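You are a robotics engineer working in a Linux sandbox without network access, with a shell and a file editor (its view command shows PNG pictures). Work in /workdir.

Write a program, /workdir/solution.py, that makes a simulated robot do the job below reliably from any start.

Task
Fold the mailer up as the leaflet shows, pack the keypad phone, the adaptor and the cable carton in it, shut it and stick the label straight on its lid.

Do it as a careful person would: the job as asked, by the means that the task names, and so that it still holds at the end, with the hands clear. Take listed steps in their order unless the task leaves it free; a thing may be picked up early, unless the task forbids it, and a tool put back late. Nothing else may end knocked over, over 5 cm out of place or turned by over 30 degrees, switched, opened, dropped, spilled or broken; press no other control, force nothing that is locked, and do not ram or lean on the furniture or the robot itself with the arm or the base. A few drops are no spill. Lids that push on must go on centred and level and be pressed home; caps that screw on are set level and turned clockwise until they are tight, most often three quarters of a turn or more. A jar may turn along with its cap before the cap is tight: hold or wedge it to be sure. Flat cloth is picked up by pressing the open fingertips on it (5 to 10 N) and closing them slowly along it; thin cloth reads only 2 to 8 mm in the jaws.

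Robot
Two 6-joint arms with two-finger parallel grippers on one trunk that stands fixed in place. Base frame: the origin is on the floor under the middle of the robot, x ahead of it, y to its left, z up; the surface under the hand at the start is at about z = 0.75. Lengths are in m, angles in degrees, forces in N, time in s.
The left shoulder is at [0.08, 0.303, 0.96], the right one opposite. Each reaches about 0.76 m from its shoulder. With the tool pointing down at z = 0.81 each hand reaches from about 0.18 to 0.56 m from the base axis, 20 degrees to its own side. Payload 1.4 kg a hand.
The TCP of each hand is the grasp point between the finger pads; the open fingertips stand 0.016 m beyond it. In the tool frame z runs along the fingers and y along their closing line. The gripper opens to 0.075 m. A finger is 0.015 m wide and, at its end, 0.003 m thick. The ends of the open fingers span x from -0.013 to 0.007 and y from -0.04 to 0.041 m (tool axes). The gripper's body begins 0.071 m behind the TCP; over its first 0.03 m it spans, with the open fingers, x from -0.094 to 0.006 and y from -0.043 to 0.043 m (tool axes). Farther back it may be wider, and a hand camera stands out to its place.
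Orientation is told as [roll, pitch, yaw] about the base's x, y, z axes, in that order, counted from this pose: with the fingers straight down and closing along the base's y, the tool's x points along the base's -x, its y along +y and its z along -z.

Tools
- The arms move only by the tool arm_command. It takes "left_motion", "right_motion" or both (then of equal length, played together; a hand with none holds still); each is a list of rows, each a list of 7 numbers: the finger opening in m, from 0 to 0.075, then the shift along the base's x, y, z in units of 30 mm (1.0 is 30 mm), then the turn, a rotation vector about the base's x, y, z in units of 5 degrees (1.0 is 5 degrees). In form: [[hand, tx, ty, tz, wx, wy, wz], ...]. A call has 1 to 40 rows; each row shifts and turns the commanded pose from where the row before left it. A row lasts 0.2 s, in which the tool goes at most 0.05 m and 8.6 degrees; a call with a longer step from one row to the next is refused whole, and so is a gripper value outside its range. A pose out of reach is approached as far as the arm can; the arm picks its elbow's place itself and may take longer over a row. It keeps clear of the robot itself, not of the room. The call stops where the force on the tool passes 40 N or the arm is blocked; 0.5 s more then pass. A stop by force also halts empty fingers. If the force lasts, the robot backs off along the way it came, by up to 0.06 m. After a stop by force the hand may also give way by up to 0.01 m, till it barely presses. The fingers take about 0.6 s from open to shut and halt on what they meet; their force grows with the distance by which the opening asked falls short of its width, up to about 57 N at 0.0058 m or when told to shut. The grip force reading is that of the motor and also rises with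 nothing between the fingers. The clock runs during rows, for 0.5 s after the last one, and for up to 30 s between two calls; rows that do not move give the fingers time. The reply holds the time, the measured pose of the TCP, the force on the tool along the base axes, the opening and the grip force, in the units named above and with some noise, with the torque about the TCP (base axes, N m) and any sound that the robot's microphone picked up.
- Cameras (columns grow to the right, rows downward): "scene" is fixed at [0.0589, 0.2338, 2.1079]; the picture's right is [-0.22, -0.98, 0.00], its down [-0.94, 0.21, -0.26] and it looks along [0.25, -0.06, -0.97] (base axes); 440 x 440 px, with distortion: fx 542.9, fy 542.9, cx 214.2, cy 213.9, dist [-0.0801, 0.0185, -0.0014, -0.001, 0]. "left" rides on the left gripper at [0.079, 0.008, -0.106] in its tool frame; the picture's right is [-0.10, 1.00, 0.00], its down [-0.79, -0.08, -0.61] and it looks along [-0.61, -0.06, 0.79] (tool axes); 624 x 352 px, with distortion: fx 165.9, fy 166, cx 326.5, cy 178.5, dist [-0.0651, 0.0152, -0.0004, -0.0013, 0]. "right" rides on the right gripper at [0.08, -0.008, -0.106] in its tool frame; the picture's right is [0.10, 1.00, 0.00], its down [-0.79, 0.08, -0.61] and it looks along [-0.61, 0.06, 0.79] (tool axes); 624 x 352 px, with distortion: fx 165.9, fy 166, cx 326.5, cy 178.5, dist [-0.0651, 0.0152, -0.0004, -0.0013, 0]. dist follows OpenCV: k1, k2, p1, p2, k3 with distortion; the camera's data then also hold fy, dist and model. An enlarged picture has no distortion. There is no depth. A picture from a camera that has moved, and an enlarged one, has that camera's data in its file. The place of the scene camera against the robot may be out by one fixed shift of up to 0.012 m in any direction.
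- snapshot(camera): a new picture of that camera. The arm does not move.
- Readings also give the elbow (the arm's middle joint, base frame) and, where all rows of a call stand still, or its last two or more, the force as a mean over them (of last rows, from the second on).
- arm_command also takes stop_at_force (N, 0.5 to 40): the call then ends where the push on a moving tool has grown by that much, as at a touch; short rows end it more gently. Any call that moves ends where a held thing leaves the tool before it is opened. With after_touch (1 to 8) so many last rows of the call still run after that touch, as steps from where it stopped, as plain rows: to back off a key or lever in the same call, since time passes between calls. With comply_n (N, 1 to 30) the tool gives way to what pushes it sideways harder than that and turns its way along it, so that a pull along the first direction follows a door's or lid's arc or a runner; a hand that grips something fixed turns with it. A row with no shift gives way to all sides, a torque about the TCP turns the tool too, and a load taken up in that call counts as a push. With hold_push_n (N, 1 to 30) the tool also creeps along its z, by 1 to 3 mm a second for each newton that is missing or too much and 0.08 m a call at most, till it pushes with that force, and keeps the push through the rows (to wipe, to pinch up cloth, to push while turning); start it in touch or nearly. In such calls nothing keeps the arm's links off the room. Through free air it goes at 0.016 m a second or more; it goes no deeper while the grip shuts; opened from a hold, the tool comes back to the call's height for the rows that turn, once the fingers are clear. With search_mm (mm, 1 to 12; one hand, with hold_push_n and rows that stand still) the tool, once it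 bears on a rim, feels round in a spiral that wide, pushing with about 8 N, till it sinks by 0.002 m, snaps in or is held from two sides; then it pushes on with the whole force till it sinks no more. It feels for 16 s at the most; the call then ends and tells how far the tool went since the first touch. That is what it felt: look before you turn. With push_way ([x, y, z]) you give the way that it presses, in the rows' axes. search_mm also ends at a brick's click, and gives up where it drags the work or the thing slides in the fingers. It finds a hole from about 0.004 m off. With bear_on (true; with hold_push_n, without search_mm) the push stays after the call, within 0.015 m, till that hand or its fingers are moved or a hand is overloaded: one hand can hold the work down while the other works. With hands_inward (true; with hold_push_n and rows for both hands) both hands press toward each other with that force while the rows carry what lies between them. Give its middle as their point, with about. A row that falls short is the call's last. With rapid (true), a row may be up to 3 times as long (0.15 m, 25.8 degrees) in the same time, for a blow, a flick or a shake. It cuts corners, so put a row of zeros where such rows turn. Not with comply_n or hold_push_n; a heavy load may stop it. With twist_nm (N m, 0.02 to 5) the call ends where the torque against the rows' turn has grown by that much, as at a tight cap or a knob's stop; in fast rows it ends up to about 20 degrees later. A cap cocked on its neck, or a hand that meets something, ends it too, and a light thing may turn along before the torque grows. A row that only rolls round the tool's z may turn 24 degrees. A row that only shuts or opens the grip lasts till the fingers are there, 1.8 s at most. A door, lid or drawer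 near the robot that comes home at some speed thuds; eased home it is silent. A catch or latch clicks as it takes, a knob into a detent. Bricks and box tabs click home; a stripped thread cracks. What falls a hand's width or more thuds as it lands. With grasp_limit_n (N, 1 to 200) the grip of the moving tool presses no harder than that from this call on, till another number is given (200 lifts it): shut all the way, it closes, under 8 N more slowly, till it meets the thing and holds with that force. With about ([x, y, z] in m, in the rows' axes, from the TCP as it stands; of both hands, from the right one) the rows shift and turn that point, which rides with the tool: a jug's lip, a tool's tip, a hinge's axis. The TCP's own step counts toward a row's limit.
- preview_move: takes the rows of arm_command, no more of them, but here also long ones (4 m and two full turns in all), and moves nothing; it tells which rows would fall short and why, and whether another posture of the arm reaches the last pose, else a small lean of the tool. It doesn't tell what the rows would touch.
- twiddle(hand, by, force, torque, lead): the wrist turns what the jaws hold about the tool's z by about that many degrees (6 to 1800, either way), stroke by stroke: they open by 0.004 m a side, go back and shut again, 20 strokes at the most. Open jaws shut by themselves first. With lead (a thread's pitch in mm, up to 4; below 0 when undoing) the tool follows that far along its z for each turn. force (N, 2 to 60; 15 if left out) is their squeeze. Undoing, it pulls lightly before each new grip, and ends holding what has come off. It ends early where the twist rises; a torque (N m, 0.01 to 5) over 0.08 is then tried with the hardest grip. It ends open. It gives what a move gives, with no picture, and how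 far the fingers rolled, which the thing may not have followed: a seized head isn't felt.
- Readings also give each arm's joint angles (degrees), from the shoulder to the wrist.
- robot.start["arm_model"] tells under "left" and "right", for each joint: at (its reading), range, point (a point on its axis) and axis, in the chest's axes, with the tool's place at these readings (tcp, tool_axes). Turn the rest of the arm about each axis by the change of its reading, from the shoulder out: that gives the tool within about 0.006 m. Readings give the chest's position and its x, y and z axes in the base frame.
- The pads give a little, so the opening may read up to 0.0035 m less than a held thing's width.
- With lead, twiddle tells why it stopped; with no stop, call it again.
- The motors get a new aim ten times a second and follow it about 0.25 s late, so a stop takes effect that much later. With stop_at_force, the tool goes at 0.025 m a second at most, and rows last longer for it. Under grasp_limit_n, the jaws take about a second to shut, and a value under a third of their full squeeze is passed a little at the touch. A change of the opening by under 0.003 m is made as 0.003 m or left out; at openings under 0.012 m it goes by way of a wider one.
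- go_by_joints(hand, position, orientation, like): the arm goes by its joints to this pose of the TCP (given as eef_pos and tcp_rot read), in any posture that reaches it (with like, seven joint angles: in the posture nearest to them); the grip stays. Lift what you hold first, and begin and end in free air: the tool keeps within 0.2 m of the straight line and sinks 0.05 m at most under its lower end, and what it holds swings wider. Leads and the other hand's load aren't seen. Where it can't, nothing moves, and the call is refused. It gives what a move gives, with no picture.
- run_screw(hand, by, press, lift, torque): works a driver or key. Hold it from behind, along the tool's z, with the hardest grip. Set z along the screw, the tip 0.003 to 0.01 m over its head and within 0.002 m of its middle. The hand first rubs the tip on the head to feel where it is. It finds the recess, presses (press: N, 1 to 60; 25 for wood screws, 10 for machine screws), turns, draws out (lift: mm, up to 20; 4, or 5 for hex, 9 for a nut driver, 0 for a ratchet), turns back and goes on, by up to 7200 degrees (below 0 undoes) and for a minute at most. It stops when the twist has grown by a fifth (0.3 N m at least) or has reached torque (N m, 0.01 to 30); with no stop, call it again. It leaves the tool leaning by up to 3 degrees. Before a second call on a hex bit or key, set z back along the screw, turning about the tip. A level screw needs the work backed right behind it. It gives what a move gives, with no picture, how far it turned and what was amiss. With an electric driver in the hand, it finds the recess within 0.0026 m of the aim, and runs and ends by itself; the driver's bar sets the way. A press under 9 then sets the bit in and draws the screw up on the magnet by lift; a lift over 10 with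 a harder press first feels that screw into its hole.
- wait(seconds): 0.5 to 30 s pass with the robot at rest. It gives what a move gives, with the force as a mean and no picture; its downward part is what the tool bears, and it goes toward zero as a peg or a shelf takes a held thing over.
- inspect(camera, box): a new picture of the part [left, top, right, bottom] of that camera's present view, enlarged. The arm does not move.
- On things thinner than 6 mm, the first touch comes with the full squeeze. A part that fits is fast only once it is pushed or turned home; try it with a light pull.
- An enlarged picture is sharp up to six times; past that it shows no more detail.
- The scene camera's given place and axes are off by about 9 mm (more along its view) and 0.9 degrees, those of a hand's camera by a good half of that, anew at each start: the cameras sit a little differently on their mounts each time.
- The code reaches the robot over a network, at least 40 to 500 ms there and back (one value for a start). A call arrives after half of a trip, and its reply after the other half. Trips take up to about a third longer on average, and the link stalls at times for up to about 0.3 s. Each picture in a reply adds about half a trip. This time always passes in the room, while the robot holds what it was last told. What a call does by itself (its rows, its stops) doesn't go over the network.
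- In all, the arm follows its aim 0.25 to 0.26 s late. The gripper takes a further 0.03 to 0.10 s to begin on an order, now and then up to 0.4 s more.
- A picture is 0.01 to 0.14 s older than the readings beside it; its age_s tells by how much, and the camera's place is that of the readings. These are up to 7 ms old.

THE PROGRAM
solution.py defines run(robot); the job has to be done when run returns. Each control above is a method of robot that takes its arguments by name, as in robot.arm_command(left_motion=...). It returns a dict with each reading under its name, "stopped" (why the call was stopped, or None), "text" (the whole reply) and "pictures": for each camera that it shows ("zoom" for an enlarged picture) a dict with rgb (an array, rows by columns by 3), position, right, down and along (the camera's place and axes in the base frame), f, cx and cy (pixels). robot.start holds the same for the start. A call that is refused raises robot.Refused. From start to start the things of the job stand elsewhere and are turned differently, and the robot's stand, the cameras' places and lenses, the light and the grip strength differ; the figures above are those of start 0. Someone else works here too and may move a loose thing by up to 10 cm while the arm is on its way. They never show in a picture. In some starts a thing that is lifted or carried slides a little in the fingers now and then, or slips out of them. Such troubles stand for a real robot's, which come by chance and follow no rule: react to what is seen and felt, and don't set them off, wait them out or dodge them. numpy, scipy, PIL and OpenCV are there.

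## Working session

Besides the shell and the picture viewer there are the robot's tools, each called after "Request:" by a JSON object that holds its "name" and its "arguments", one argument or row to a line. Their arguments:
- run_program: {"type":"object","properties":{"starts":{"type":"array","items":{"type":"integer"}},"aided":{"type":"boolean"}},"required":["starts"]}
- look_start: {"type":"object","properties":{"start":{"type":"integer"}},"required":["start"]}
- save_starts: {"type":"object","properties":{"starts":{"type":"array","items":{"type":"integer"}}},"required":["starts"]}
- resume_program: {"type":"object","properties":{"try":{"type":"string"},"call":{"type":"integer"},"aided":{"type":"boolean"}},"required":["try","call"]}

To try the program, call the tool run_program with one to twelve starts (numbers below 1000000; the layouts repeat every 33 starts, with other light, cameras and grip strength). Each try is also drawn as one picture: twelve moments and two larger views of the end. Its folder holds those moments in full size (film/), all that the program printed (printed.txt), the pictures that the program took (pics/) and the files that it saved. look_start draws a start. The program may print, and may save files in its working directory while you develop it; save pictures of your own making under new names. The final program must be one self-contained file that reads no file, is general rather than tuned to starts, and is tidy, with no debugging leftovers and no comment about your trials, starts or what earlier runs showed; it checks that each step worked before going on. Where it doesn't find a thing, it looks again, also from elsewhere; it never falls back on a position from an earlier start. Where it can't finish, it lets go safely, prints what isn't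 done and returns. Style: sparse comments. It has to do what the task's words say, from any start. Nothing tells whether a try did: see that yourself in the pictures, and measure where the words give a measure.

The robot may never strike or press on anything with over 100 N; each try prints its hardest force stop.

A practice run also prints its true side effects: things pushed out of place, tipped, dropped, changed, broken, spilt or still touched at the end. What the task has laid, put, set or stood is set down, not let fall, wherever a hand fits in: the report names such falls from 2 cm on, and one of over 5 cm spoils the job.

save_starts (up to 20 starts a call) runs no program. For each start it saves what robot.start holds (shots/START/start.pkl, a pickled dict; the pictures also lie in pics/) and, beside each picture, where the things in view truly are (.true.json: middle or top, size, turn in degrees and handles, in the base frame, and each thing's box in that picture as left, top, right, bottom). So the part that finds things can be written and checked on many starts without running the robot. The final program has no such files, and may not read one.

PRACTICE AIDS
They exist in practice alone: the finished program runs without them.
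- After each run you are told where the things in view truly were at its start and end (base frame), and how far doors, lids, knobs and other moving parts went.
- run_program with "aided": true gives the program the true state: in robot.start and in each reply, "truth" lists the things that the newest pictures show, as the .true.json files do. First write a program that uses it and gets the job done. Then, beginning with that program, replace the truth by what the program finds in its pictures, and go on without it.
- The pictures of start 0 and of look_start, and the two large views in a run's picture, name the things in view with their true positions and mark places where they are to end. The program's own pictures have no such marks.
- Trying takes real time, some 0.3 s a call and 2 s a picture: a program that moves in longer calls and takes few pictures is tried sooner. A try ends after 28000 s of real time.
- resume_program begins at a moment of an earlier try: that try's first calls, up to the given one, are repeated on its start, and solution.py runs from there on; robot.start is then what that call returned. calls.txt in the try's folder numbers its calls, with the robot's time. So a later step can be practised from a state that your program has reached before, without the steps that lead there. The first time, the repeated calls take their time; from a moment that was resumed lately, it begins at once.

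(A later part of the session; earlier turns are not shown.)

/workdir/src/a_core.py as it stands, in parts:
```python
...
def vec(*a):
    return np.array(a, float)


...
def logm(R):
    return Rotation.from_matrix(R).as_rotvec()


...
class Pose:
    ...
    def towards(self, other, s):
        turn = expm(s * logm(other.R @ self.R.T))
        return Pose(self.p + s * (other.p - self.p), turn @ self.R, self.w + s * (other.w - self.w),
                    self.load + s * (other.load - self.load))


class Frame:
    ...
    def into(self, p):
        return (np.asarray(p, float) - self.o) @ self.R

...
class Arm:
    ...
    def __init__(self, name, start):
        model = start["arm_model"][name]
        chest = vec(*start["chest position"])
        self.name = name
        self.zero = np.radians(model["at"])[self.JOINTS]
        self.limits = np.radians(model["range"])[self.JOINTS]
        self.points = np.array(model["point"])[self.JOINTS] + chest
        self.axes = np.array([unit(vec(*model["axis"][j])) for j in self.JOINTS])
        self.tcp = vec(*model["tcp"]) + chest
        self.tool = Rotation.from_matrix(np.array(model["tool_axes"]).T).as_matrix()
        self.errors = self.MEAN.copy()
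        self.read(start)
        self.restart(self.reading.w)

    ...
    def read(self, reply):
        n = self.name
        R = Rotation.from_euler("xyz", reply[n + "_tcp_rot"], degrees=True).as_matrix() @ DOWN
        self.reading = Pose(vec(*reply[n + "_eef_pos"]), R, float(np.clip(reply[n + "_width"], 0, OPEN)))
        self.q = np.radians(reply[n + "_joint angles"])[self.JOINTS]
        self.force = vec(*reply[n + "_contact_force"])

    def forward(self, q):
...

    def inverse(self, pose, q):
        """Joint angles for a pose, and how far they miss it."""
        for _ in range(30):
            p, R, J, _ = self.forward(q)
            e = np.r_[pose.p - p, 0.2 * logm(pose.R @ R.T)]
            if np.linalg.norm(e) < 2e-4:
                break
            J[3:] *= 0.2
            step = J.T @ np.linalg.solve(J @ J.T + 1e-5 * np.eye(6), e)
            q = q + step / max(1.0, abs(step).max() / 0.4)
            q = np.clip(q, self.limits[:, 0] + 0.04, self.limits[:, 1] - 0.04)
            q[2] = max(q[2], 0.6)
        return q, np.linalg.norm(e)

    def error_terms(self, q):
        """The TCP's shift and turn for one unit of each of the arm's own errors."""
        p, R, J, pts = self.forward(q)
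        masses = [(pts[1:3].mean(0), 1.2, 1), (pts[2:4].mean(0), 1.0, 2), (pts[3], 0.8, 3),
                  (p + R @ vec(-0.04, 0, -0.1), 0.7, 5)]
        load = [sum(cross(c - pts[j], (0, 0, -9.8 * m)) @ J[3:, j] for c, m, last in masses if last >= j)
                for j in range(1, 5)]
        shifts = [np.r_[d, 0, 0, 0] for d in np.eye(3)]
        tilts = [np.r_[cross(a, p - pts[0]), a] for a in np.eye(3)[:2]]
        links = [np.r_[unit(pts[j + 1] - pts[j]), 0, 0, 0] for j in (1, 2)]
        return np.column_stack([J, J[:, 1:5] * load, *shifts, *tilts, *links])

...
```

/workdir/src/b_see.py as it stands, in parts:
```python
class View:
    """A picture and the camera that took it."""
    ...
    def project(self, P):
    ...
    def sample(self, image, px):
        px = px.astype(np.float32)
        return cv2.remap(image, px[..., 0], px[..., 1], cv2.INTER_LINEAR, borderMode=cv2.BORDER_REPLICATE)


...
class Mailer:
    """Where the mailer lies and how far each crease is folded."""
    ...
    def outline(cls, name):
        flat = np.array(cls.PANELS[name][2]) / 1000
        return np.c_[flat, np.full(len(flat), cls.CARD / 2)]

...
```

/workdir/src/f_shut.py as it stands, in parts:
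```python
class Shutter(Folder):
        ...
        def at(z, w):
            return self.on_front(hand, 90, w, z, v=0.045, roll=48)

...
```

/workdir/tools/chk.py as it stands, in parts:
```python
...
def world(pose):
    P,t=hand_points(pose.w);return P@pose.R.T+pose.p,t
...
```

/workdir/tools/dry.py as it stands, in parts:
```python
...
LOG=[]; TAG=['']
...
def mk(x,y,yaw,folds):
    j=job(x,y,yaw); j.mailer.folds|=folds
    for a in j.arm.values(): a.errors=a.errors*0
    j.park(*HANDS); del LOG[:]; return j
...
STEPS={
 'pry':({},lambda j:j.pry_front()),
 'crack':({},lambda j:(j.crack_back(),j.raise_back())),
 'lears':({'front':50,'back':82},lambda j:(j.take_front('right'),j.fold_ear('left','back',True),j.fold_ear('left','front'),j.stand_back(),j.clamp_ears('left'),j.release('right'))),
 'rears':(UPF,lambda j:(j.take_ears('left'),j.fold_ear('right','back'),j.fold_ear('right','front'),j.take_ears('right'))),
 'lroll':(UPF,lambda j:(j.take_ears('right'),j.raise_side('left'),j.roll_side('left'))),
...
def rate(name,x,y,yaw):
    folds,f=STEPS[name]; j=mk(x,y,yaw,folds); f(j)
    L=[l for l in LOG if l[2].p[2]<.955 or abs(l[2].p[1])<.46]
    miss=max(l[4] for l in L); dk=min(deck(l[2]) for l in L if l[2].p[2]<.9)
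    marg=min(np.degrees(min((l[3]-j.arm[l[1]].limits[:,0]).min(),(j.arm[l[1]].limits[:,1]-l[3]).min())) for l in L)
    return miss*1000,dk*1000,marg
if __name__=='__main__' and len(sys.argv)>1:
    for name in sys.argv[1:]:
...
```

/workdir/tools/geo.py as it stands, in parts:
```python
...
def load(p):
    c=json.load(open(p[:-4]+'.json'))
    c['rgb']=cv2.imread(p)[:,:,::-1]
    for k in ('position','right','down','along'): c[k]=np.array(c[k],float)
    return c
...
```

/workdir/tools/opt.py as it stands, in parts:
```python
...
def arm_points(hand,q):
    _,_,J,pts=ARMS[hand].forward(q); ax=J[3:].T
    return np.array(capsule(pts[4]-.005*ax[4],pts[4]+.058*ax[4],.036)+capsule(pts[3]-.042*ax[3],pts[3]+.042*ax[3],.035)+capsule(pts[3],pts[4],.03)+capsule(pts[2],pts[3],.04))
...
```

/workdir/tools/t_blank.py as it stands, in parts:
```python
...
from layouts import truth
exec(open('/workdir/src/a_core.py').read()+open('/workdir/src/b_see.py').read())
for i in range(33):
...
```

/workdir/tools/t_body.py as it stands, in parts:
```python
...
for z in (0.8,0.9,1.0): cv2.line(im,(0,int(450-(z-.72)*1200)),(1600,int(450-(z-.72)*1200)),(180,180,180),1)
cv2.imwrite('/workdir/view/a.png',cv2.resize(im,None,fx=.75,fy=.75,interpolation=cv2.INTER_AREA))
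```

```bash
cd /workdir && python3 - <<'E'
p='src/a_core.py'; s=open(p).read()
old=s[s.index('    def inverse(self, pose, q):'):s.index('    def error_terms')]
new='''    def inverse(self, pose, q, weight=0.2):
        """Joint angles for a pose, and how far they miss it; out of reach, the place goes before the turn."""
        low, high = self.limits.T
        for _ in range(30):
            p, R, J, _ = self.forward(q)
            e = np.r_[pose.p - p, weight * logm(pose.R @ R.T)]
            if np.linalg.norm(e) < 2e-4:
                break
            J[3:] *= weight
            for _ in range(2):
                step = J.T @ np.linalg.solve(J @ J.T + 1e-5 * np.eye(6), e)
                J[:, (q <= low) & (step < 0) | (q >= high) & (step > 0)] = 0
            q = np.clip(q + step / max(1.0, abs(step).max() / 0.4), low, high)
            if abs(step).max() < 1e-3:
                break
        miss = np.linalg.norm(e)
        return (self.inverse(pose, q, 0.03)[0] if miss > 0.002 and weight > 0.1 else q), miss

'''
s=s.replace(old,new)
s=s.replace('''        self.limits = np.radians(model["range"])[self.JOINTS]
''','''        self.limits = np.radians(model["range"])[self.JOINTS] + (0.04, -0.04)
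        self.limits[2, 0] = 0.6
''')
open(p,'w').write(s)
E
cat > tools/foot.py <<'E'
exec(open('/workdir/tools/dry.py').read())
import matplotlib
E
cat > tools/foot.py <<'E'
exec(open('/workdir/tools/dry.py').read())
def heights(name,x=.41,y=.02,yaw=5,cell=.005):
    folds,f=STEPS[name]; j=mk(x,y,yaw,folds); F=j.frame; f(j)
    H=np.full((140,180),9.)
    last={}
    for tag,h,pose,q,miss in LOG:
        a=last.get(h); last[h]=(pose,q)
        if a is None: continue
        n=max(1,int(max(np.linalg.norm(pose.p-a[0].p)/.01,np.linalg.norm(logm(pose.R@a[0].R.T))/.1)))
        qq=a[1]
        for i in range(n):
            p=a[0].towards(pose,(i+1)/n); qq,_=ARMS[h].inverse(p,qq)
            P=F.into(np.r_[world(p)[0],arm_points(h,qq)])
            I=np.round((.4-P[:,0])/cell).astype(int); J=np.round((.45-P[:,1])/cell).astype(int); m=(I>=0)&(I<140)&(J>=0)&(J<180)
            np.minimum.at(H,(I[m],J[m]),P[m,2])
    return cv2.erode(H,np.ones((2,2)))
if __name__=='__main__':
  ims=[]
  for n in sys.argv[1:]:
    H=heights(n); im=np.full(H.shape+(3,),255,np.uint8)
    for z,c in ((.13,(230,230,200)),(.085,(120,220,255)),(.05,(0,160,255)),(.028,(0,0,255))): im[H<z]=c
    im=cv2.resize(im,None,fx=3,fy=3,interpolation=cv2.INTER_NEAREST)
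    px=lambda P:np.round(np.c_[(.45-P[:,1]),(.4-P[:,0])]/.005*3+1).astype(np.int32)
    for t in np.arange(-.4,.41,.1):
        cv2.polylines(im,[px(np.array([[t,-.5],[t,.5]])),px(np.array([[-.5,t],[.5,t]]))],0,(170,170,170))
        cv2.putText(im,'%.1f'%t,tuple(px(np.array([[t,.45]]))[0]),0,.4,0); cv2.putText(im,'%.1f'%t,tuple(px(np.array([[.38,t]]))[0]),0,.4,0)
    for k in Mailer.PANELS: cv2.polylines(im,[px(Mailer.outline(k))],1,(0,90,0))
    cv2.putText(im,n,(420,400),0,.8,0,2); ims.append(im)
  while len(ims)%3: ims.append(ims[0]*0)
  cv2.imwrite('/workdir/view/a.png',np.vstack([np.hstack(ims[i:i+3]) for i in range(0,len(ims),3)]))
E
cd tools && python3 foot.py pry crack lears rears lroll rroll shut && python3 -c "
exec(open('dry.py').read())
print(rate('shut',.41,.05,0))
for l in LOG:
    if l[4]>.002: print(l[1],l[2].p,np.degrees(l[3]),l[4])
"
```

```text
===== pry (miss/deck/jointmargin)
yaw -20  y:       -90       -60       -30         0        30        60        90       120
   x=0.34         M4       ok4       ok8      ok12      ok15      ok17      ok19      ok21
   x=0.36        M11        M2       ok4       ok8      ok12      ok15      ok17      ok18
   x=0.38        M19        M9       ok0       ok5       ok8      ok11      ok14      ok16
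   x=0.40        M27       M17        M8       ok0       ok4       ok8      ok10      ok13
   x=0.42        M48       M25       M16        M8       ok0       ok4       ok7       ok9
   x=0.44        M47       M52       M24       M16        M9        M2       ok2       ok5
   x=0.46        M51       M49       M33       M25       M17       M11        M5       ok0
yaw -10  y:       -90       -60       -30         0        30        60        90       120
   x=0.34        ok3       ok8      ok12      ok15      ok18      ok20      ok21      ok23
   x=0.36         M3       ok4       ok8      ok12      ok15      ok17      ok19      ok20
   x=0.38        M11        M2       ok4       ok8      ok11      ok14      ok16      ok17
   x=0.40        M44       M10       ok0       ok4       ok7      ok10      ok12      ok14
   x=0.42        M40       M18       M10        M2       ok3       ok6       ok9      ok11
   x=0.44        M39       M27       M18       M10        M3       ok2       ok4       ok7
   x=0.46        M44       M35       M27       M19       M12        M6       ok0       ok2
yaw 0  y:       -90       -60       -30         0        30        60        90       120
   x=0.34        ok9      ok14      ok17      ok19      ok21      ok23      ok24      ok25
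   x=0.36        ok4      ok10      ok13      ok16      ok18      ok20      ok21      ok22
   x=0.38         M2       ok5       ok9      ok13      ok15      ok17      ok18      ok20
   x=0.40        M10       ok0       ok5       ok8      ok11      ok14      ok15      ok17
   x=0.42        M29       M10       ok0       ok4       ok7      ok10      ok12      ok13
   x=0.44        M29       M36       M10        M3       ok2       ok5       ok8       ok9
   x=0.46        M37       M33       M43       M12        M6       ok0       ok3       ok5
yaw 10  y:       -90       -60       -30         0        30        60        90       120
   x=0.34       ok16      ok19      ok22      ok24      ok26      ok27      ok28      ok28
   x=0.36       ok12      ok16      ok19      ok21      ok23      ok24      ok25      ok25
   x=0.38        ok6      ok12      ok15      ok18      ok19      ok21      ok22      ok23
   x=0.40        ok0       ok6      ok11      ok14      ok16      ok18      ok19      ok20
   x=0.42        M15       ok0       ok6       ok9      ok12      ok14      ok16      ok16
   x=0.44        M19        M9       ok0       ok4       ok7      ok10      ok12      ok13
   x=0.46        M29       M21       M10        M3       ok2       ok5       ok7       ok9
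yaw 20  y:       -90       -60       -30         0        30        60        90       120
   x=0.34       ok22      ok26      ok28      ok30      ok31      ok32      ok32      ok32
   x=0.36       ok19      ok22      ok25      ok26      ok28      ok29      ok29      ok29
   x=0.38       ok14      ok18      ok21      ok23      ok25      ok26      ok26      ok27
   x=0.40        ok9      ok14      ok17      ok19      ok21      ok22      ok23      ok24
   x=0.42        ok0       ok8      ok13      ok15      ok17      ok19      ok20      ok20
   x=0.44        M11       ok1       ok7      ok11      ok13      ok15      ok16      ok17
   x=0.46        M22       M10       ok0       ok5       ok8      ok11      ok12      ok13
yaw 30  y:       -90       -60       -30         0        30        60        90       120
   x=0.34       ok25      ok28      ok31      ok33      ok35      ok36      ok36      ok37
   x=0.36       ok22      ok26      ok29      ok31      ok33      ok34      ok34      ok34
   x=0.38       ok19      ok23      ok26      ok29      ok30      ok31      ok31      ok31
   x=0.40       ok16      ok20      ok24      ok26      ok27      ok28      ok28      ok28
   x=0.42       ok10      ok16      ok19      ok22      ok23      ok24      ok25      ok25
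   x=0.44         M4      ok10      ok15      ok17      ok19      ok21      ok21      ok22
   x=0.46        M14        M2       ok9      ok13      ok15      ok17      ok18      ok18
===== crack (miss/deck/jointmargin)
yaw -20  y:       -90       -60       -30         0        30        60        90       120
   x=0.34    M20D-56   M19D-56   M19D-56   M22D-56   M24D-56   M33D-56   M43D-56   M53D-56
   x=0.36    M31D-36   M30D-36   M30D-36   M32D-36   M39D-36   M38D-36   M48D-36   M57D-36
   x=0.38    M43D-16   M41D-16   M41D-16   M41D-16   M36D-16   M44D-16   M53D-16   M62D-16
   x=0.40        M54       M52       M52       M52       M44       M50       M59       M69
   x=0.42        M65       M63       M63       M63       M53       M59       M65       M74
   x=0.44        M77       M75       M74       M74       M64       M68       M77       M83
   x=0.46        M88       M86       M85       M85       M75       M77       M84       M95
yaw -10  y:       -90       -60       -30         0        30        60        90       120
   x=0.34       D-43      D-43      D-43      D-43      D-43    M8D-43   M18D-43   M29D-43
   x=0.36       D-23      D-23      D-23      D-23    M2D-23   M12D-23   M22D-23   M33D-23
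   x=0.38      M8D-3     M7D-3     M8D-3    M10D-3     M6D-3    M16D-3    M26D-3    M36D-3
   x=0.40        M19       M18       M19       M20       M18       M20       M41       M40
   x=0.42        M30       M29       M30       M31       M22       M26       M36       M47
   x=0.44        M42       M41       M41       M42       M33       M33       M41       M50
   x=0.46        M53       M52       M52       M53       M44       M42       M50       M58
yaw 0  y:       -90       -60       -30         0        30        60        90       120
   x=0.34     M5D-35      D-35      D-35      D-35      D-35      D-35      D-35    M7D-35
   x=0.36       D-15      D-15      D-15      D-15      D-15      D-15      D-15    M9D-15
   x=0.38        ok2       ok8      ok14      ok14      ok14      ok13       ok0       M11
   x=0.40        ok4      ok10      ok14      ok14      ok14      ok10        M3       M14
   x=0.42        ok7      ok11       ok9       ok5      ok14       ok7        M6       M17
   x=0.44         M5        M5        M6        M8       ok0       ok2       M18       M20
   x=0.46        M18       M16       M17       M19       M11        M8       M14       M24
yaw 10  y:       -90       -60       -30         0        30        60        90       120
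   x=0.34    M26D-23    M9D-23      D-23      D-23      D-23      D-23      D-23      D-23
   x=0.36     M19D-3     M3D-3       D-3       D-3       D-3       D-3       D-3       D-3
   x=0.38        M10       ok2       ok7      ok13      ok14      ok14      ok14      ok13
   x=0.40        ok0       ok5      ok10      ok15      ok14      ok14      ok14       ok7
   x=0.42        ok4       ok8      ok13      ok16      ok14      ok14       ok9        M6
   x=0.44        ok8      ok12      ok16      ok15      ok12       ok8        M5       M16
   x=0.46       ok12      ok13      ok11       ok9       ok5        M5       M15       M26
yaw 20  y:       -90       -60       -30         0        30        60        90       120
   x=0.34     M33D-5    M21D-5     M5D-5       D-5       D-5       D-5       D-5       D-5
   x=0.36        M22       M11       ok1       ok7      ok11      ok10      ok11      ok12
   x=0.38        M10       ok0       ok4       ok9      ok15      ok14      ok11       ok4
   x=0.40        ok1       ok4       ok8      ok12      ok14      ok10       ok5        M7
   x=0.42        ok5       ok8      ok11      ok11       ok9       ok4       M10       M17
   x=0.44        ok3       ok5       ok6       ok6       ok2        M5       M23       M27
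   x=0.46         M7        M9        M7        M8       M11       M19       M26       M37
yaw 30  y:       -90       -60       -30         0        30        60        90       120
   x=0.34     M21D-3    M16D-3     M7D-3       D-3       D-3       D-3     M3D-3       D-3
   x=0.36         M8        M4       ok2       ok6       ok6       ok3       ok3       ok0
   x=0.38        ok2       ok3       ok6       ok9       ok8       ok7       ok0        M9
   x=0.40        ok1       ok2       ok2       ok2        M2        M6       M12       M21
   x=0.42        M14        M9        M8       M10       M14       M18       M24       M30
   x=0.44        M19       M19       M21       M23       M26       M30       M36       M47
   x=0.46        M36       M32       M33       M35       M38       M42       M47       M60
===== lears (miss/deck/jointmargin)
yaw -20  y:       -90       -60       -30         0        30        60        90       120
   x=0.34     M2D-44    M9D-44   M11D-44   M20D-44   M26D-44   M52D-44   M42D-44   M51D-44
   x=0.36    M12D-24   M15D-24   M23D-24   M25D-24   M34D-24   M39D-24   M47D-24   M56D-24
   x=0.38     M21D-4    M25D-4    M37D-4    M36D-4    M38D-4    M45D-4    M53D-4    M61D-4
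   x=0.40        M31       M34       M38       M43       M51       M54       M59       M66
   x=0.42        M40       M43       M47       M52       M65       M67       M71       M75
   x=0.44        M50       M52       M56       M61       M66       M81       M83       M89
   x=0.46        M59       M62       M65       M70       M74       M79       M85       M91
yaw -10  y:       -90       -60       -30         0        30        60        90       120
   x=0.34     M3D-40      D-40      D-40      D-40      D-40    M9D-40   M18D-40   M28D-40
   x=0.36       D-20      D-20      D-20      D-20    M4D-20   M13D-20   M22D-20   M31D-20
   x=0.38        D-0       D-0       D-0       D-0     M8D-0    M25D-0    M26D-0    M35D-0
   x=0.40        ok5       ok8        M2       M10       M14       M23       M33       M39
   x=0.42         M2        M6       M11       M17       M25       M29       M35       M43
   x=0.44        M11       M15       M20       M26       M31       M43       M47       M52
   x=0.46        M21       M24       M29       M34       M39       M45       M61       M65
yaw 0  y:       -90       -60       -30         0        30        60        90       120
   x=0.34    M20D-32    M4D-32      D-32      D-32      D-32      D-32      D-32    M6D-32
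   x=0.36    M14D-12      D-12      D-12      D-12      D-12      D-12      D-12    M7D-12
   x=0.38         M8       ok2       ok8      ok14      ok13      ok10       ok1       M10
   x=0.40        ok0       ok4      ok10      ok14      ok14      ok10        M2       M12
   x=0.42        ok3       ok7      ok12      ok14      ok14       ok6        M5       M21
   x=0.44        ok6      ok10      ok14      ok14      ok12        M2        M9       M19
   x=0.46       ok10      ok14      ok14       ok7        M3        M9       M21       M29
yaw 10  y:       -90       -60       -30         0        30        60        90       120
   x=0.34    M28D-47   M18D-47    M4D-47      D-47      D-47      D-47   M10D-47   M18D-47
   x=0.36    M20D-27   M11D-27      D-27      D-27      D-27      D-27      D-27    M6D-27
   x=0.38     M11D-7     M3D-7       D-7       D-7       D-7       D-7       D-7       D-7
   x=0.40        ok0       ok2       ok6      ok11      ok14      ok12       ok9       ok7
   x=0.42        ok4       ok6      ok10      ok14      ok14      ok14      ok13      ok11
   x=0.44        ok8      ok10      ok13      ok16      ok14      ok14      ok14      ok14
   x=0.46       ok12      ok14      ok17      ok16      ok15      ok14      ok14      ok13
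yaw 20  y:       -90       -60       -30         0        30        60        90       120
   x=0.34    M34D-68   M22D-68   M12D-68    M6D-68   M13D-68   M16D-68   M12D-68   M20D-68
   x=0.36    M25D-48   M15D-48    M5D-48      D-48    M3D-48    M5D-48      D-48   M10D-48
   x=0.38    M17D-28    M8D-28      D-28      D-28      D-28      D-28      D-28      D-28
   x=0.40     M11D-8     M2D-8       D-8       D-8       D-8       D-8       D-8       D-8
   x=0.42         M5       ok1       ok5       ok9      ok12      ok11      ok11       ok8
   x=0.44        ok0       ok3       ok7      ok11      ok15      ok16      ok14      ok13
   x=0.46        ok2       ok5       ok8      ok12      ok16      ok16      ok15      ok14
yaw 30  y:       -90       -60       -30         0        30        60        90       120
   x=0.34    M84D-84   M72D-84   M58D-84   M42D-84   M29D-84   M30D-84   M35D-84   M33D-84
   x=0.36    M75D-64   M63D-64   M49D-64   M34D-64   M19D-64   M21D-64   M26D-64   M23D-64
   x=0.38    M67D-44   M54D-44   M41D-44   M26D-44   M13D-44   M12D-44   M15D-44   M13D-44
   x=0.40    M58D-24   M46D-24   M33D-24   M19D-24    M7D-24      D-24    M4D-24    M2D-24
   x=0.42     M51D-4    M39D-4    M25D-4    M13D-4     M2D-4       D-4       D-4       D-4
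   x=0.44        M43       M31       M18        M8       ok1       ok6       ok7       ok7
   x=0.46        M36       M24       M13        M3       ok3       ok7      ok11      ok12
===== rears (miss/deck/jointmargin)
yaw -20  y:       -90       -60       -30         0        30        60        90       120
   x=0.34    M11D-67   M15D-67   M13D-67    M5D-67   M11D-67   M21D-67   M33D-67   M44D-67
   x=0.36       D-47    M4D-47    M2D-47      D-47    M4D-47   M14D-47   M24D-47   M36D-47
   x=0.38       D-27      D-27      D-27      D-27      D-27    M8D-27   M17D-27   M27D-27
   x=0.40        D-7       D-7       D-7       D-7       D-7     M2D-7    M11D-7    M19D-7
   x=0.42       ok11      ok12      ok12       ok9       ok5       ok1        M5       M13
   x=0.44       ok15      ok16      ok15      ok11       ok7       ok3       ok0        M8
   x=0.46       ok19      ok21      ok17      ok12       ok9       ok5       ok2        M2
yaw -10  y:       -90       -60       -30         0        30        60        90       120
   x=0.34    M11D-46      D-46      D-46      D-46      D-46      D-46      D-46      D-46
   x=0.36       D-26      D-26      D-26      D-26      D-26      D-26      D-26      D-26
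   x=0.38        D-6       D-6       D-6       D-6       D-6       D-6       D-6       D-6
   x=0.40        ok8      ok11      ok15      ok18      ok17      ok13       ok9       ok6
   x=0.42       ok13      ok15      ok19      ok22      ok18      ok15      ok11       ok8
   x=0.44       ok17      ok20      ok23      ok24      ok20      ok16      ok13      ok10
   x=0.46       ok22      ok24      ok27      ok25      ok21      ok18      ok15      ok12
yaw 0  y:       -90       -60       -30         0        30        60        90       120
   x=0.34     M2D-18      D-18      D-18      D-18      D-18      D-18      D-18      D-18
   x=0.36        ok4       ok6       ok9      ok13      ok18      ok22      ok18      ok15
   x=0.38        ok8      ok10      ok13      ok17      ok21      ok24      ok20      ok17
< truncated lines 169-180 >
...6       ok16      ok20      ok23      ok27      ok30      ok33      ok36      ok36
yaw 20  y:       -90       -60       -30         0        30        60        90       120
   x=0.34       D-25      D-25      D-25      D-25      D-25      D-25      D-25      D-25
   x=0.36        D-5       D-5       D-5       D-5       D-5       D-5       D-5       D-5
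   x=0.38        ok6      ok11      ok15      ok20      ok24      ok27      ok30      ok29
   x=0.40        ok6      ok11      ok15      ok19      ok23      ok26      ok29      ok32
   x=0.42        ok6      ok10      ok15      ok19      ok22      ok25      ok28      ok31
   x=0.44        ok6      ok10      ok14      ok18      ok22      ok25      ok28      ok28
   x=0.46        ok6      ok10      ok14      ok18      ok21      ok24      ok21      ok17
yaw 30  y:       -90       -60       -30         0        30        60        90       120
   x=0.34    M12D-26      D-26      D-26      D-26      D-26      D-26      D-26      D-26
   x=0.36     M12D-6       D-6       D-6       D-6       D-6       D-6       D-6       D-6
   x=0.38        M12       ok1       ok6      ok10      ok14      ok18      ok21      ok24
   x=0.40        M12       ok0       ok6      ok10      ok14      ok17      ok20      ok21
   x=0.42        M12       ok0       ok5       ok9      ok13      ok16      ok13       ok7
   x=0.44        M12       ok0       ok5       ok8       ok6       ok1        M3        M8
   x=0.46        M15       M19        M7        M8        M9       M12       M15       M19
===== lroll (miss/deck/jointmargin)
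yaw -20  y:       -90       -60       -30         0        30        60        90       120
   x=0.34       D-25      D-25      D-25      D-25      D-25      D-25      D-25      D-25
   x=0.36        D-5       D-5       D-5       D-5       D-5       D-5       D-5       D-5
   x=0.38       ok25      ok25      ok25      ok25      ok24      ok17      ok10       ok2
   x=0.40       ok26      ok25      ok25      ok25      ok22      ok14       ok6        M2
   x=0.42       ok26      ok25      ok25      ok25      ok18      ok11       ok2        M8
   x=0.44       ok26      ok25      ok25      ok22      ok14       ok5        M4       M23
   x=0.46       ok25      ok24      ok20      ok14       ok5        M9       M12       M21
yaw -10  y:       -90       -60       -30         0        30        60        90       120
   x=0.34       D-17      D-17      D-17      D-17      D-17      D-17      D-17      D-17
   x=0.36       ok22      ok26      ok26      ok25      ok25      ok25      ok26      ok20
   x=0.38       ok27      ok27      ok26      ok25      ok25      ok25      ok26      ok19
   x=0.40       ok29      ok27      ok26      ok25      ok25      ok25      ok26      ok18
   x=0.42       ok29      ok27      ok26      ok25      ok25      ok25      ok24      ok17
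   x=0.44       ok29      ok27      ok26      ok25      ok25      ok25      ok23      ok15
   x=0.46       ok29      ok27      ok26      ok25      ok25      ok25      ok20      ok12
yaw 0  y:       -90       -60       -30         0        30        60        90       120
   x=0.34        D-3       D-3       D-3       D-3       D-3       D-3       D-3       D-3
   x=0.36       ok26      ok27      ok29      ok26      ok25      ok25      ok25      ok26
   x=0.38       ok30      ok32      ok29      ok27      ok25      ok25      ok25      ok25
   x=0.40       ok35      ok32      ok29      ok27      ok25      ok25      ok25      ok25
   x=0.42       ok35      ok32      ok29      ok27      ok26      ok25      ok25      ok25
   x=0.44       ok34      ok32      ok29      ok27      ok26      ok25      ok25      ok25
   x=0.46       ok34      ok32      ok29      ok27      ok26      ok25      ok25      ok25
yaw 10  y:       -90       -60       -30         0        30        60        90       120
   x=0.34       D-20      D-20      D-20      D-20      D-20      D-20      D-20      D-20
   x=0.36        D-0       D-0       D-0       D-0       D-0       D-0       D-0       D-0
   x=0.38       ok14      ok15      ok16      ok19      ok22      ok24      ok25      ok25
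   x=0.40       ok19      ok19      ok21      ok23      ok26      ok26      ok25      ok25
   x=0.42       ok23      ok24      ok26      ok28      ok29      ok27      ok25      ok25
   x=0.44       ok28      ok29      ok31      ok32      ok29      ok27      ok26      ok25
   x=0.46       ok33      ok34      ok35      ok32      ok29      ok27      ok26      ok25
yaw 20  y:       -90       -60       -30         0        30        60        90       120
   x=0.34    M28D-72   M29D-72   M24D-72   M17D-72    M7D-72      D-72      D-72      D-72
   x=0.36    M15D-52   M17D-52   M13D-52    M6D-52      D-52      D-52      D-52      D-52
   x=0.38     M2D-32    M4D-32      D-32      D-32      D-32      D-32      D-32      D-32
   x=0.40       D-12      D-12      D-12      D-12      D-12      D-12      D-12      D-12
   x=0.42        ok8       ok8       ok9      ok11      ok14      ok17      ok22      ok25
   x=0.44       ok13      ok12      ok13      ok15      ok18      ok21      ok26      ok26
   x=0.46       ok18      ok17      ok18      ok20      ok22      ok26      ok29      ok27
yaw 30  y:       -90       -60       -30         0        30        60        90       120
   x=0.34   M46D-116  M59D-116  M64D-116  M58D-116  M49D-116  M32D-116  M12D-116     D-116
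   x=0.36    M39D-96   M50D-96   M54D-96   M48D-96   M40D-96   M27D-96   M10D-96      D-96
   x=0.38    M30D-76   M39D-76   M43D-76   M38D-76   M29D-76   M18D-76    M4D-76      D-76
   x=0.40    M19D-56   M28D-56   M30D-56   M27D-56   M18D-56    M9D-56      D-56      D-56
   x=0.42     M7D-36   M15D-36   M18D-36   M15D-36    M8D-36      D-36      D-36      D-36
   x=0.44       D-16      D-16    M4D-16    M3D-16      D-16      D-16      D-16      D-16
   x=0.46        ok6       ok4       ok3       ok4       ok5       ok9      ok13      ok17
===== rroll (miss/deck/jointmargin)
yaw -20  y:       -90       -60       -30         0        30        60        90       120
   x=0.34       D-72      D-72    M7D-72   M17D-72   M24D-72   M29D-72   M28D-72   M21D-72
   x=0.36       D-52      D-52      D-52    M5D-52   M13D-52   M17D-52   M15D-52    M9D-52
   x=0.38       D-32      D-32      D-32      D-32      D-32    M4D-32    M2D-32      D-32
   x=0.40       D-12      D-12      D-12      D-12      D-12      D-12      D-12      D-12
   x=0.42       ok22      ok17      ok14      ok11       ok9       ok8       ok8      ok10
   x=0.44       ok25      ok21      ok18      ok15      ok13      ok12      ok13      ok14
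   x=0.46       ok29      ok26      ok22      ok20      ok18      ok17      ok18      ok19
yaw -10  y:       -90       -60       -30         0        30        60        90       120
   x=0.34       D-40      D-40      D-40      D-40      D-40      D-40      D-40      D-40
   x=0.36       D-20      D-20      D-20      D-20      D-20      D-20      D-20      D-20
   x=0.38        D-0       D-0       D-0       D-0       D-0       D-0       D-0       D-0
   x=0.40       ok25      ok26      ok26      ok23      ok21      ok19      ok19      ok19
   x=0.42       ok25      ok27      ok29      ok28      ok26      ok24      ok23      ok24
   x=0.44       ok26      ok27      ok29      ok32      ok31      ok29      ok28      ok29
   x=0.46       ok26      ok27      ok29      ok32      ok35      ok34      ok33      ok34
yaw 0  y:       -90       -60       -30         0        30        60        90       120
   x=0.34       D-27      D-27      D-27      D-27      D-27      D-27      D-27      D-27
   x=0.36        D-7       D-7       D-7       D-7       D-7       D-7       D-7       D-7
   x=0.38       ok25      ok25      ok25      ok27      ok29      ok32      ok30      ok28
   x=0.40       ok25      ok25      ok25      ok27      ok29      ok32      ok35      ok33
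   x=0.42       ok25      ok25      ok26      ok27      ok29      ok32      ok35      ok38
   x=0.44       ok25      ok25      ok26      ok27      ok29      ok32      ok34      ok37
   x=0.46       ok25      ok25      ok26      ok27      ok29      ok32      ok34      ok37
yaw 10  y:       -90       -60       -30         0        30        60        90       120
   x=0.34       D-38      D-38      D-38      D-38      D-38      D-38      D-38      D-38
   x=0.36       D-18      D-18      D-18      D-18      D-18      D-18      D-18      D-18
   x=0.38       ok26      ok25      ok25      ok25      ok26      ok27      ok26      ok24
   x=0.40       ok26      ok25      ok25      ok25      ok26      ok27      ok29      ok29
   x=0.42       ok24      ok25      ok25      ok25      ok26      ok27      ok29      ok31
   x=0.44       ok23      ok25      ok25      ok25      ok26      ok27      ok29      ok31
   x=0.46       ok20      ok25      ok25      ok25      ok26      ok27      ok29      ok30
yaw 20  y:       -90       -60       -30         0        30        60        90       120
   x=0.34       D-45      D-45      D-45      D-45      D-45      D-45      D-45      D-45
   x=0.36       D-25      D-25      D-25      D-25      D-25      D-25      D-25      D-25
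   x=0.38        D-5       D-5       D-5       D-5       D-5       D-5       D-5       D-5
   x=0.40        ok7      ok14      ok22      ok25      ok25      ok25      ok26      ok26
   x=0.42        ok2      ok11      ok18      ok25      ok25      ok25      ok26      ok27
   x=0.44         M4       ok5      ok14      ok22      ok25      ok25      ok26      ok26
   x=0.46        M12        M9       ok5      ok14      ok20      ok24      ok25      ok26
yaw 30  y:       -90       -60       -30         0        30        60        90       120
   x=0.34     M3D-45      D-45      D-45      D-45      D-45      D-45      D-45      D-45
   x=0.36     M9D-25      D-25      D-25      D-25      D-25      D-25      D-25      D-25
   x=0.38     M15D-5     M7D-5       D-5       D-5       D-5       D-5       D-5       D-5
   x=0.40        M29       M26       M12       ok1       ok9      ok15      ok17      ok19
   x=0.42        M33       M23       M15       M12        M5        M2       ok0       ok2
   x=0.44        M39       M34       M32       M21       M17       M14       M11       M10
   x=0.46        M55       M43       M37       M32       M28       M25       M23       M22
===== shut (miss/deck/jointmargin)
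yaw -20  y:       -90       -60       -30         0        30        60        90       120
   x=0.34     M37D-2    M15D-2    M17D-2    M31D-2    M44D-2    M57D-2    M68D-2    M79D-2
   x=0.36        M48       M26       M16       M30       M43       M55       M66       M76
   x=0.38        M60       M38       M17       M29       M41       M53       M64       M74
   x=0.40        M48       M50       M29       M28       M40       M51       M61       M71
   x=0.42        M55       M42       M43       M27       M38       M49       M59       M69
   x=0.44        M62       M50       M57       M38       M37       M48       M57       M67
   x=0.46        M70       M57       M46       M53       M36       M46       M56       M65
yaw -10  y:       -90       -60       -30         0        30        60        90       120
   x=0.34        M38       M18        M7        M6       M19       M30       M42       M52
   x=0.36        M49       M27       M12        M5       M17       M28       M39       M49
   x=0.38        M61       M39       M19       M12       M15       M26       M37       M46
   x=0.40        M73       M52       M31       M13       M14       M24       M34       M44
   x=0.42        M58       M65       M45       M26       M13       M23       M32       M42
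   x=0.44        M66       M53       M59       M40       M22       M21       M30       M39
   x=0.46        M73       M61       M49       M55       M38       M22       M29       M37
yaw 0  y:       -90       -60       -30         0        30        60        90       120
   x=0.34        M38       M21       M22       ok0       ok5        M5       M16       M25
   x=0.36        M49       M29       M16        M6       ok2        M3       M13       M23
   x=0.38        M61       M40       M21       M15        M2       ok0       M11       M20
   x=0.40        M73       M52       M32       M16        M7       ok1        M8       M17
   x=0.42        M86       M65       M46       M27       M13        M5        M6       M15
   x=0.44        M99       M79       M60       M41       M25       M11        M4       M13
   x=0.46       M113       M93       M74       M56       M39       M24       M11       M11
yaw 10  y:       -90       -60       -30         0        30        60        90       120
   x=0.34        M39       M25       M14        M5       ok2       ok6       ok6       ok0
   x=0.36        M48       M30       M19        M9       ok0       ok4       ok8       ok2
   x=0.38        M60       M40       M24       M14        M5       ok2       ok6       ok4
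   x=0.40        M72       M52       M33       M20       M20        M3       ok3       ok6
   x=0.42        M85       M65       M46       M29       M17        M8       ok0       ok4
   x=0.44        M98       M78       M59       M42       M26       M15        M7       ok0
   x=0.46       M112       M93       M74       M56       M40       M26       M14       M12
yaw 20  y:       -90       -60       -30         0        30        60        90       120
   x=0.34     M53D-2    M42D-2    M32D-2    M23D-2    M14D-2     M5D-2       D-2     M3D-2
   x=0.36        M57       M47       M37       M28       M19       M11        M4       ok3
   x=0.38        M62       M52       M42       M33       M25       M17       M13       M11
   x=0.40        M70       M57       M47       M39       M38       M25       M19       M25
   x=0.42        M83       M63       M53       M48       M38       M32       M31       M27
   x=0.44        M96       M77       M60       M51       M46       M42       M39       M37
   x=0.46       M110       M91       M73       M60       M55       M57       M48       M46
yaw 30  y:       -90       -60       -30         0        30        60        90       120
   x=0.34    M78D-27   M69D-27   M60D-27   M51D-27   M44D-27   M37D-27   M35D-27   M26D-27
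   x=0.36     M83D-7    M74D-7    M66D-7    M57D-7    M50D-7    M47D-7    M38D-7    M36D-7
   x=0.38        M89       M80       M72       M64       M59       M51       M47       M47
   x=0.40        M94       M86       M78       M72       M64       M59       M57       M63
   x=0.42       M100       M94       M85       M77       M72       M70       M70       M65
   x=0.44       M107       M98       M91       M86       M83       M80       M86       M75
   x=0.46       M113      M106      M101       M96       M92       M95      M102       M84
(np.float64(4.601395785110722), np.float64(111.02337732488968), np.float64(0.0))
left [0.456 0.06  1.003] [ 38.243  44.238  38.995  85.708  97.538 -52.732] 0.004601395785110722
```

View /workdir/view/a.png

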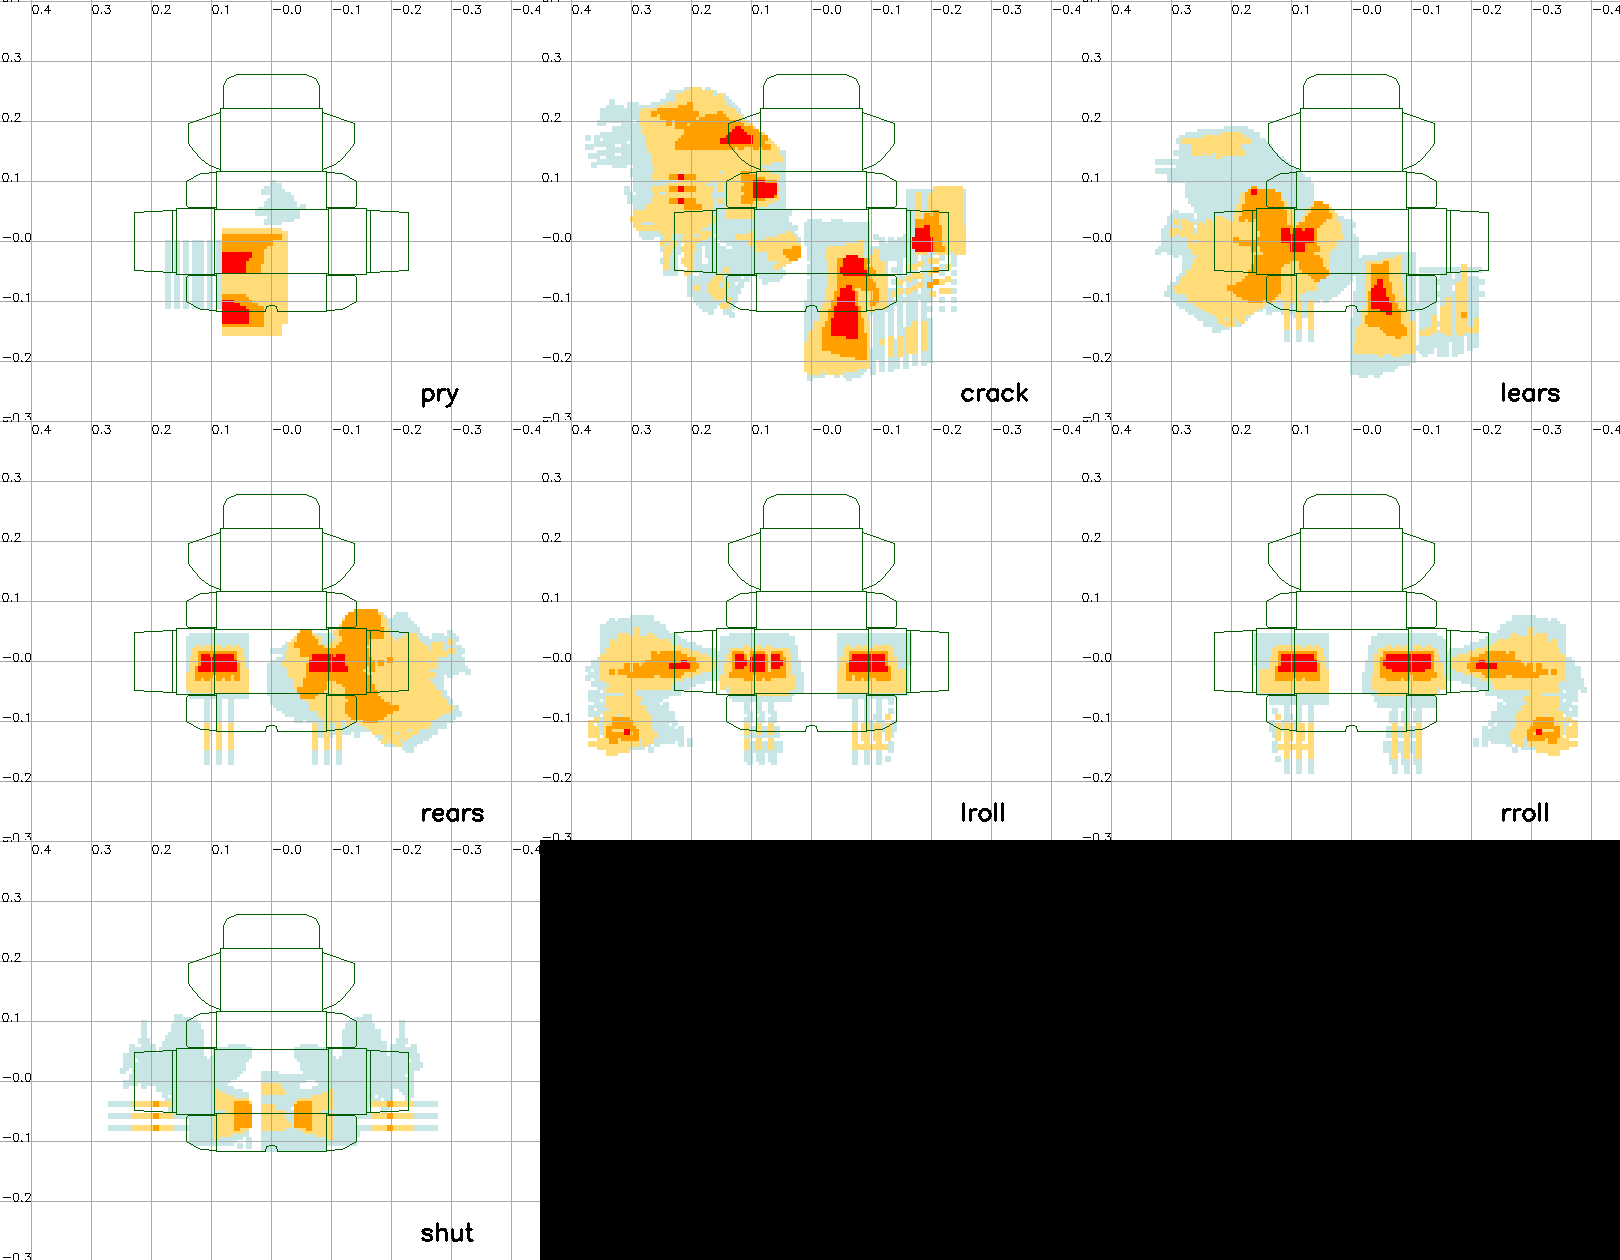

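```bash
cd /workdir && python3 - <<'E'
p='tools/dry.py'; s=open(p).read(); s=s.replace("if __name__=='__main__' and len(sys.argv)>1:","if sys.argv[0]=='dry.py':"); open(p,'w').write(s)
E
cat > tools/data.py <<'E'
exec(open('/workdir/tools/opt.py').read())
DATA={f.split('start')[1].split('/')[0]:pickle.load(open(f,'rb')) for f in sorted(glob.glob('/workdir/runs/079_*/data.pkl'))}
def tile(ims,cols,name='a'):
    ims=list(ims)
    while len(ims)%cols: ims.append(ims[0]*0)
    cv2.imwrite(f'/workdir/view/{name}.png',np.vstack([np.hstack(ims[i:i+cols]) for i in range(0,len(ims),cols)]))
E
cd tools && python3 - <<'E'
exec(open('data.py').read())
for k,d in DATA.items():
    v=View(d['over']['pic']); P=d['parts']
    def at(c,r=.012,z=None):
        c=vec(*c); 
        if z: c[2]=z
        g=np.stack(np.meshgrid(np.linspace(-r,r,9),np.linspace(-r,r,9),[0]),-1)[:,:,0]+c
        px=v.project(g); return np.median(np.dstack([v.sample(v.hue,px),v.sample(v.log,px)[...,1]]).reshape(-1,3),0)
    card=at(P['mailer']['centre'],.03); L=vec(*P['green lead']['centre'])
    f=lambda a:'%5.2f %5.2f %5.2f|'%tuple(a)
    print(k,'card',f(card),*[n+f(x-card) for n,x in (('bench',at(L+(-.0,-.06,0),.02)),('ph',at(P['keypad phone']['centre'])),('ad',at(P['adaptor']['centre'],.008)),('ca',at(P['cable carton']['centre'])),('lab',at(P['label']['centre'],.025)),('fd',at(vec(*P['label feeder']['centre'])+(.03,0,.037))),('floor',at((L[0]-.17,-.1,.75))))])
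E
```

```text
101 card -0.15  0.45  4.90| bench-0.10  0.12 -0.15| ph 0.02 -0.29 -0.17| ad-0.10  0.09 -0.24| ca-0.03  0.05 -0.52| lab 0.18 -0.42 -0.05| fd 0.25 -0.56 -0.94| floor 0.17 -0.44 -0.77|
103 card -0.10  0.34  4.72| bench-0.09  0.09 -0.14| ph 0.16 -0.45  0.35| ad 0.15 -0.40  0.59| ca 0.69 -0.60  0.40| lab 0.17 -0.42  0.33| fd 0.25 -0.59 -0.82| floor 0.18 -0.48 -0.63|
104 card -0.17  0.49  4.86| bench-0.11  0.11 -0.38| ph 0.23 -0.58 -0.40| ad 0.14 -0.39  0.52| ca 0.72 -0.60  0.11| lab 0.16 -0.42  0.14| fd 0.22 -0.55 -0.98| floor 0.16 -0.46 -0.75|
108 card -0.16  0.48  4.88| bench-0.12  0.12 -0.25| ph 0.27 -0.66 -0.31| ad 0.16 -0.43  0.56| ca 0.49 -0.53  0.33| lab 0.17 -0.42  0.19| fd 0.23 -0.58 -0.95| floor 0.13 -0.29 -0.79|
109 card -0.20  0.50  4.86| bench-0.09  0.11 -0.16| ph 0.16 -0.45  0.39| ad 0.15 -0.41  0.59| ca 0.47 -0.50  0.44| lab 0.17 -0.42  0.09| fd 0.24 -0.57 -1.06| floor 0.10 -0.24 -0.57|
116 card -0.21  0.56  4.85| bench-0.10  0.13 -0.19| ph 0.19 -0.52 -0.44| ad 0.19 -0.46  0.62| ca 0.96 -0.73  0.22| lab 0.18 -0.42  0.22| fd 0.23 -0.55 -0.89| floor 0.12 -0.17 -0.58|
118 card -0.12  0.43  4.96| bench-0.10  0.12 -0.09| ph 0.14 -0.45  0.22| ad 0.14 -0.45  0.57| ca 0.86 -0.69  0.36| lab 0.17 -0.42  0.20| fd 0.23 -0.55 -0.86| floor 0.14 -0.39 -0.87|
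119 card -0.17  0.45  5.05| bench-0.08  0.11 -0.03| ph 0.15 -0.40  0.46| ad 0.14 -0.39  0.46| ca 0.22 -0.30 -0.01| lab 0.15 -0.38 -0.07| fd 0.22 -0.52 -0.87| floor 0.12 -0.28 -0.29|
120 card -0.18  0.49  4.79| bench-0.10  0.10 -0.11| ph 0.17 -0.47  0.02| ad 0.14 -0.40  0.30| ca 0.90 -0.67  0.19| lab 0.18 -0.43  0.27| fd 0.25 -0.59 -0.90| floor 0.12 -0.27 -0.58|
125 card -0.18  0.53  4.94| bench-0.12  0.16 -0.17| ph 0.33 -0.77 -0.41| ad 0.16 -0.44  0.53| ca 0.95 -0.71  0.06| lab 0.18 -0.44  0.12| fd 0.23 -0.57 -0.96| floor 0.17 -0.46 -0.61|
127 card -0.14  0.42  4.83| bench-0.11  0.15 -0.28| ph 0.22 -0.54 -0.38| ad 0.13 -0.38  0.50| ca 0.96 -0.72  0.10| lab 0.17 -0.40  0.17| fd 0.22 -0.53 -0.88| floor 0.14 -0.35 -0.93|
131 card -0.21  0.59  4.98| bench-0.12  0.14 -0.21| ph 0.19 -0.54  0.05| ad 0.20 -0.55  0.56| ca 0.58 -0.55  0.25| lab 0.16 -0.42  0.16| fd 0.22 -0.55 -0.92| floor 0.13 -0.31 -0.37|
```

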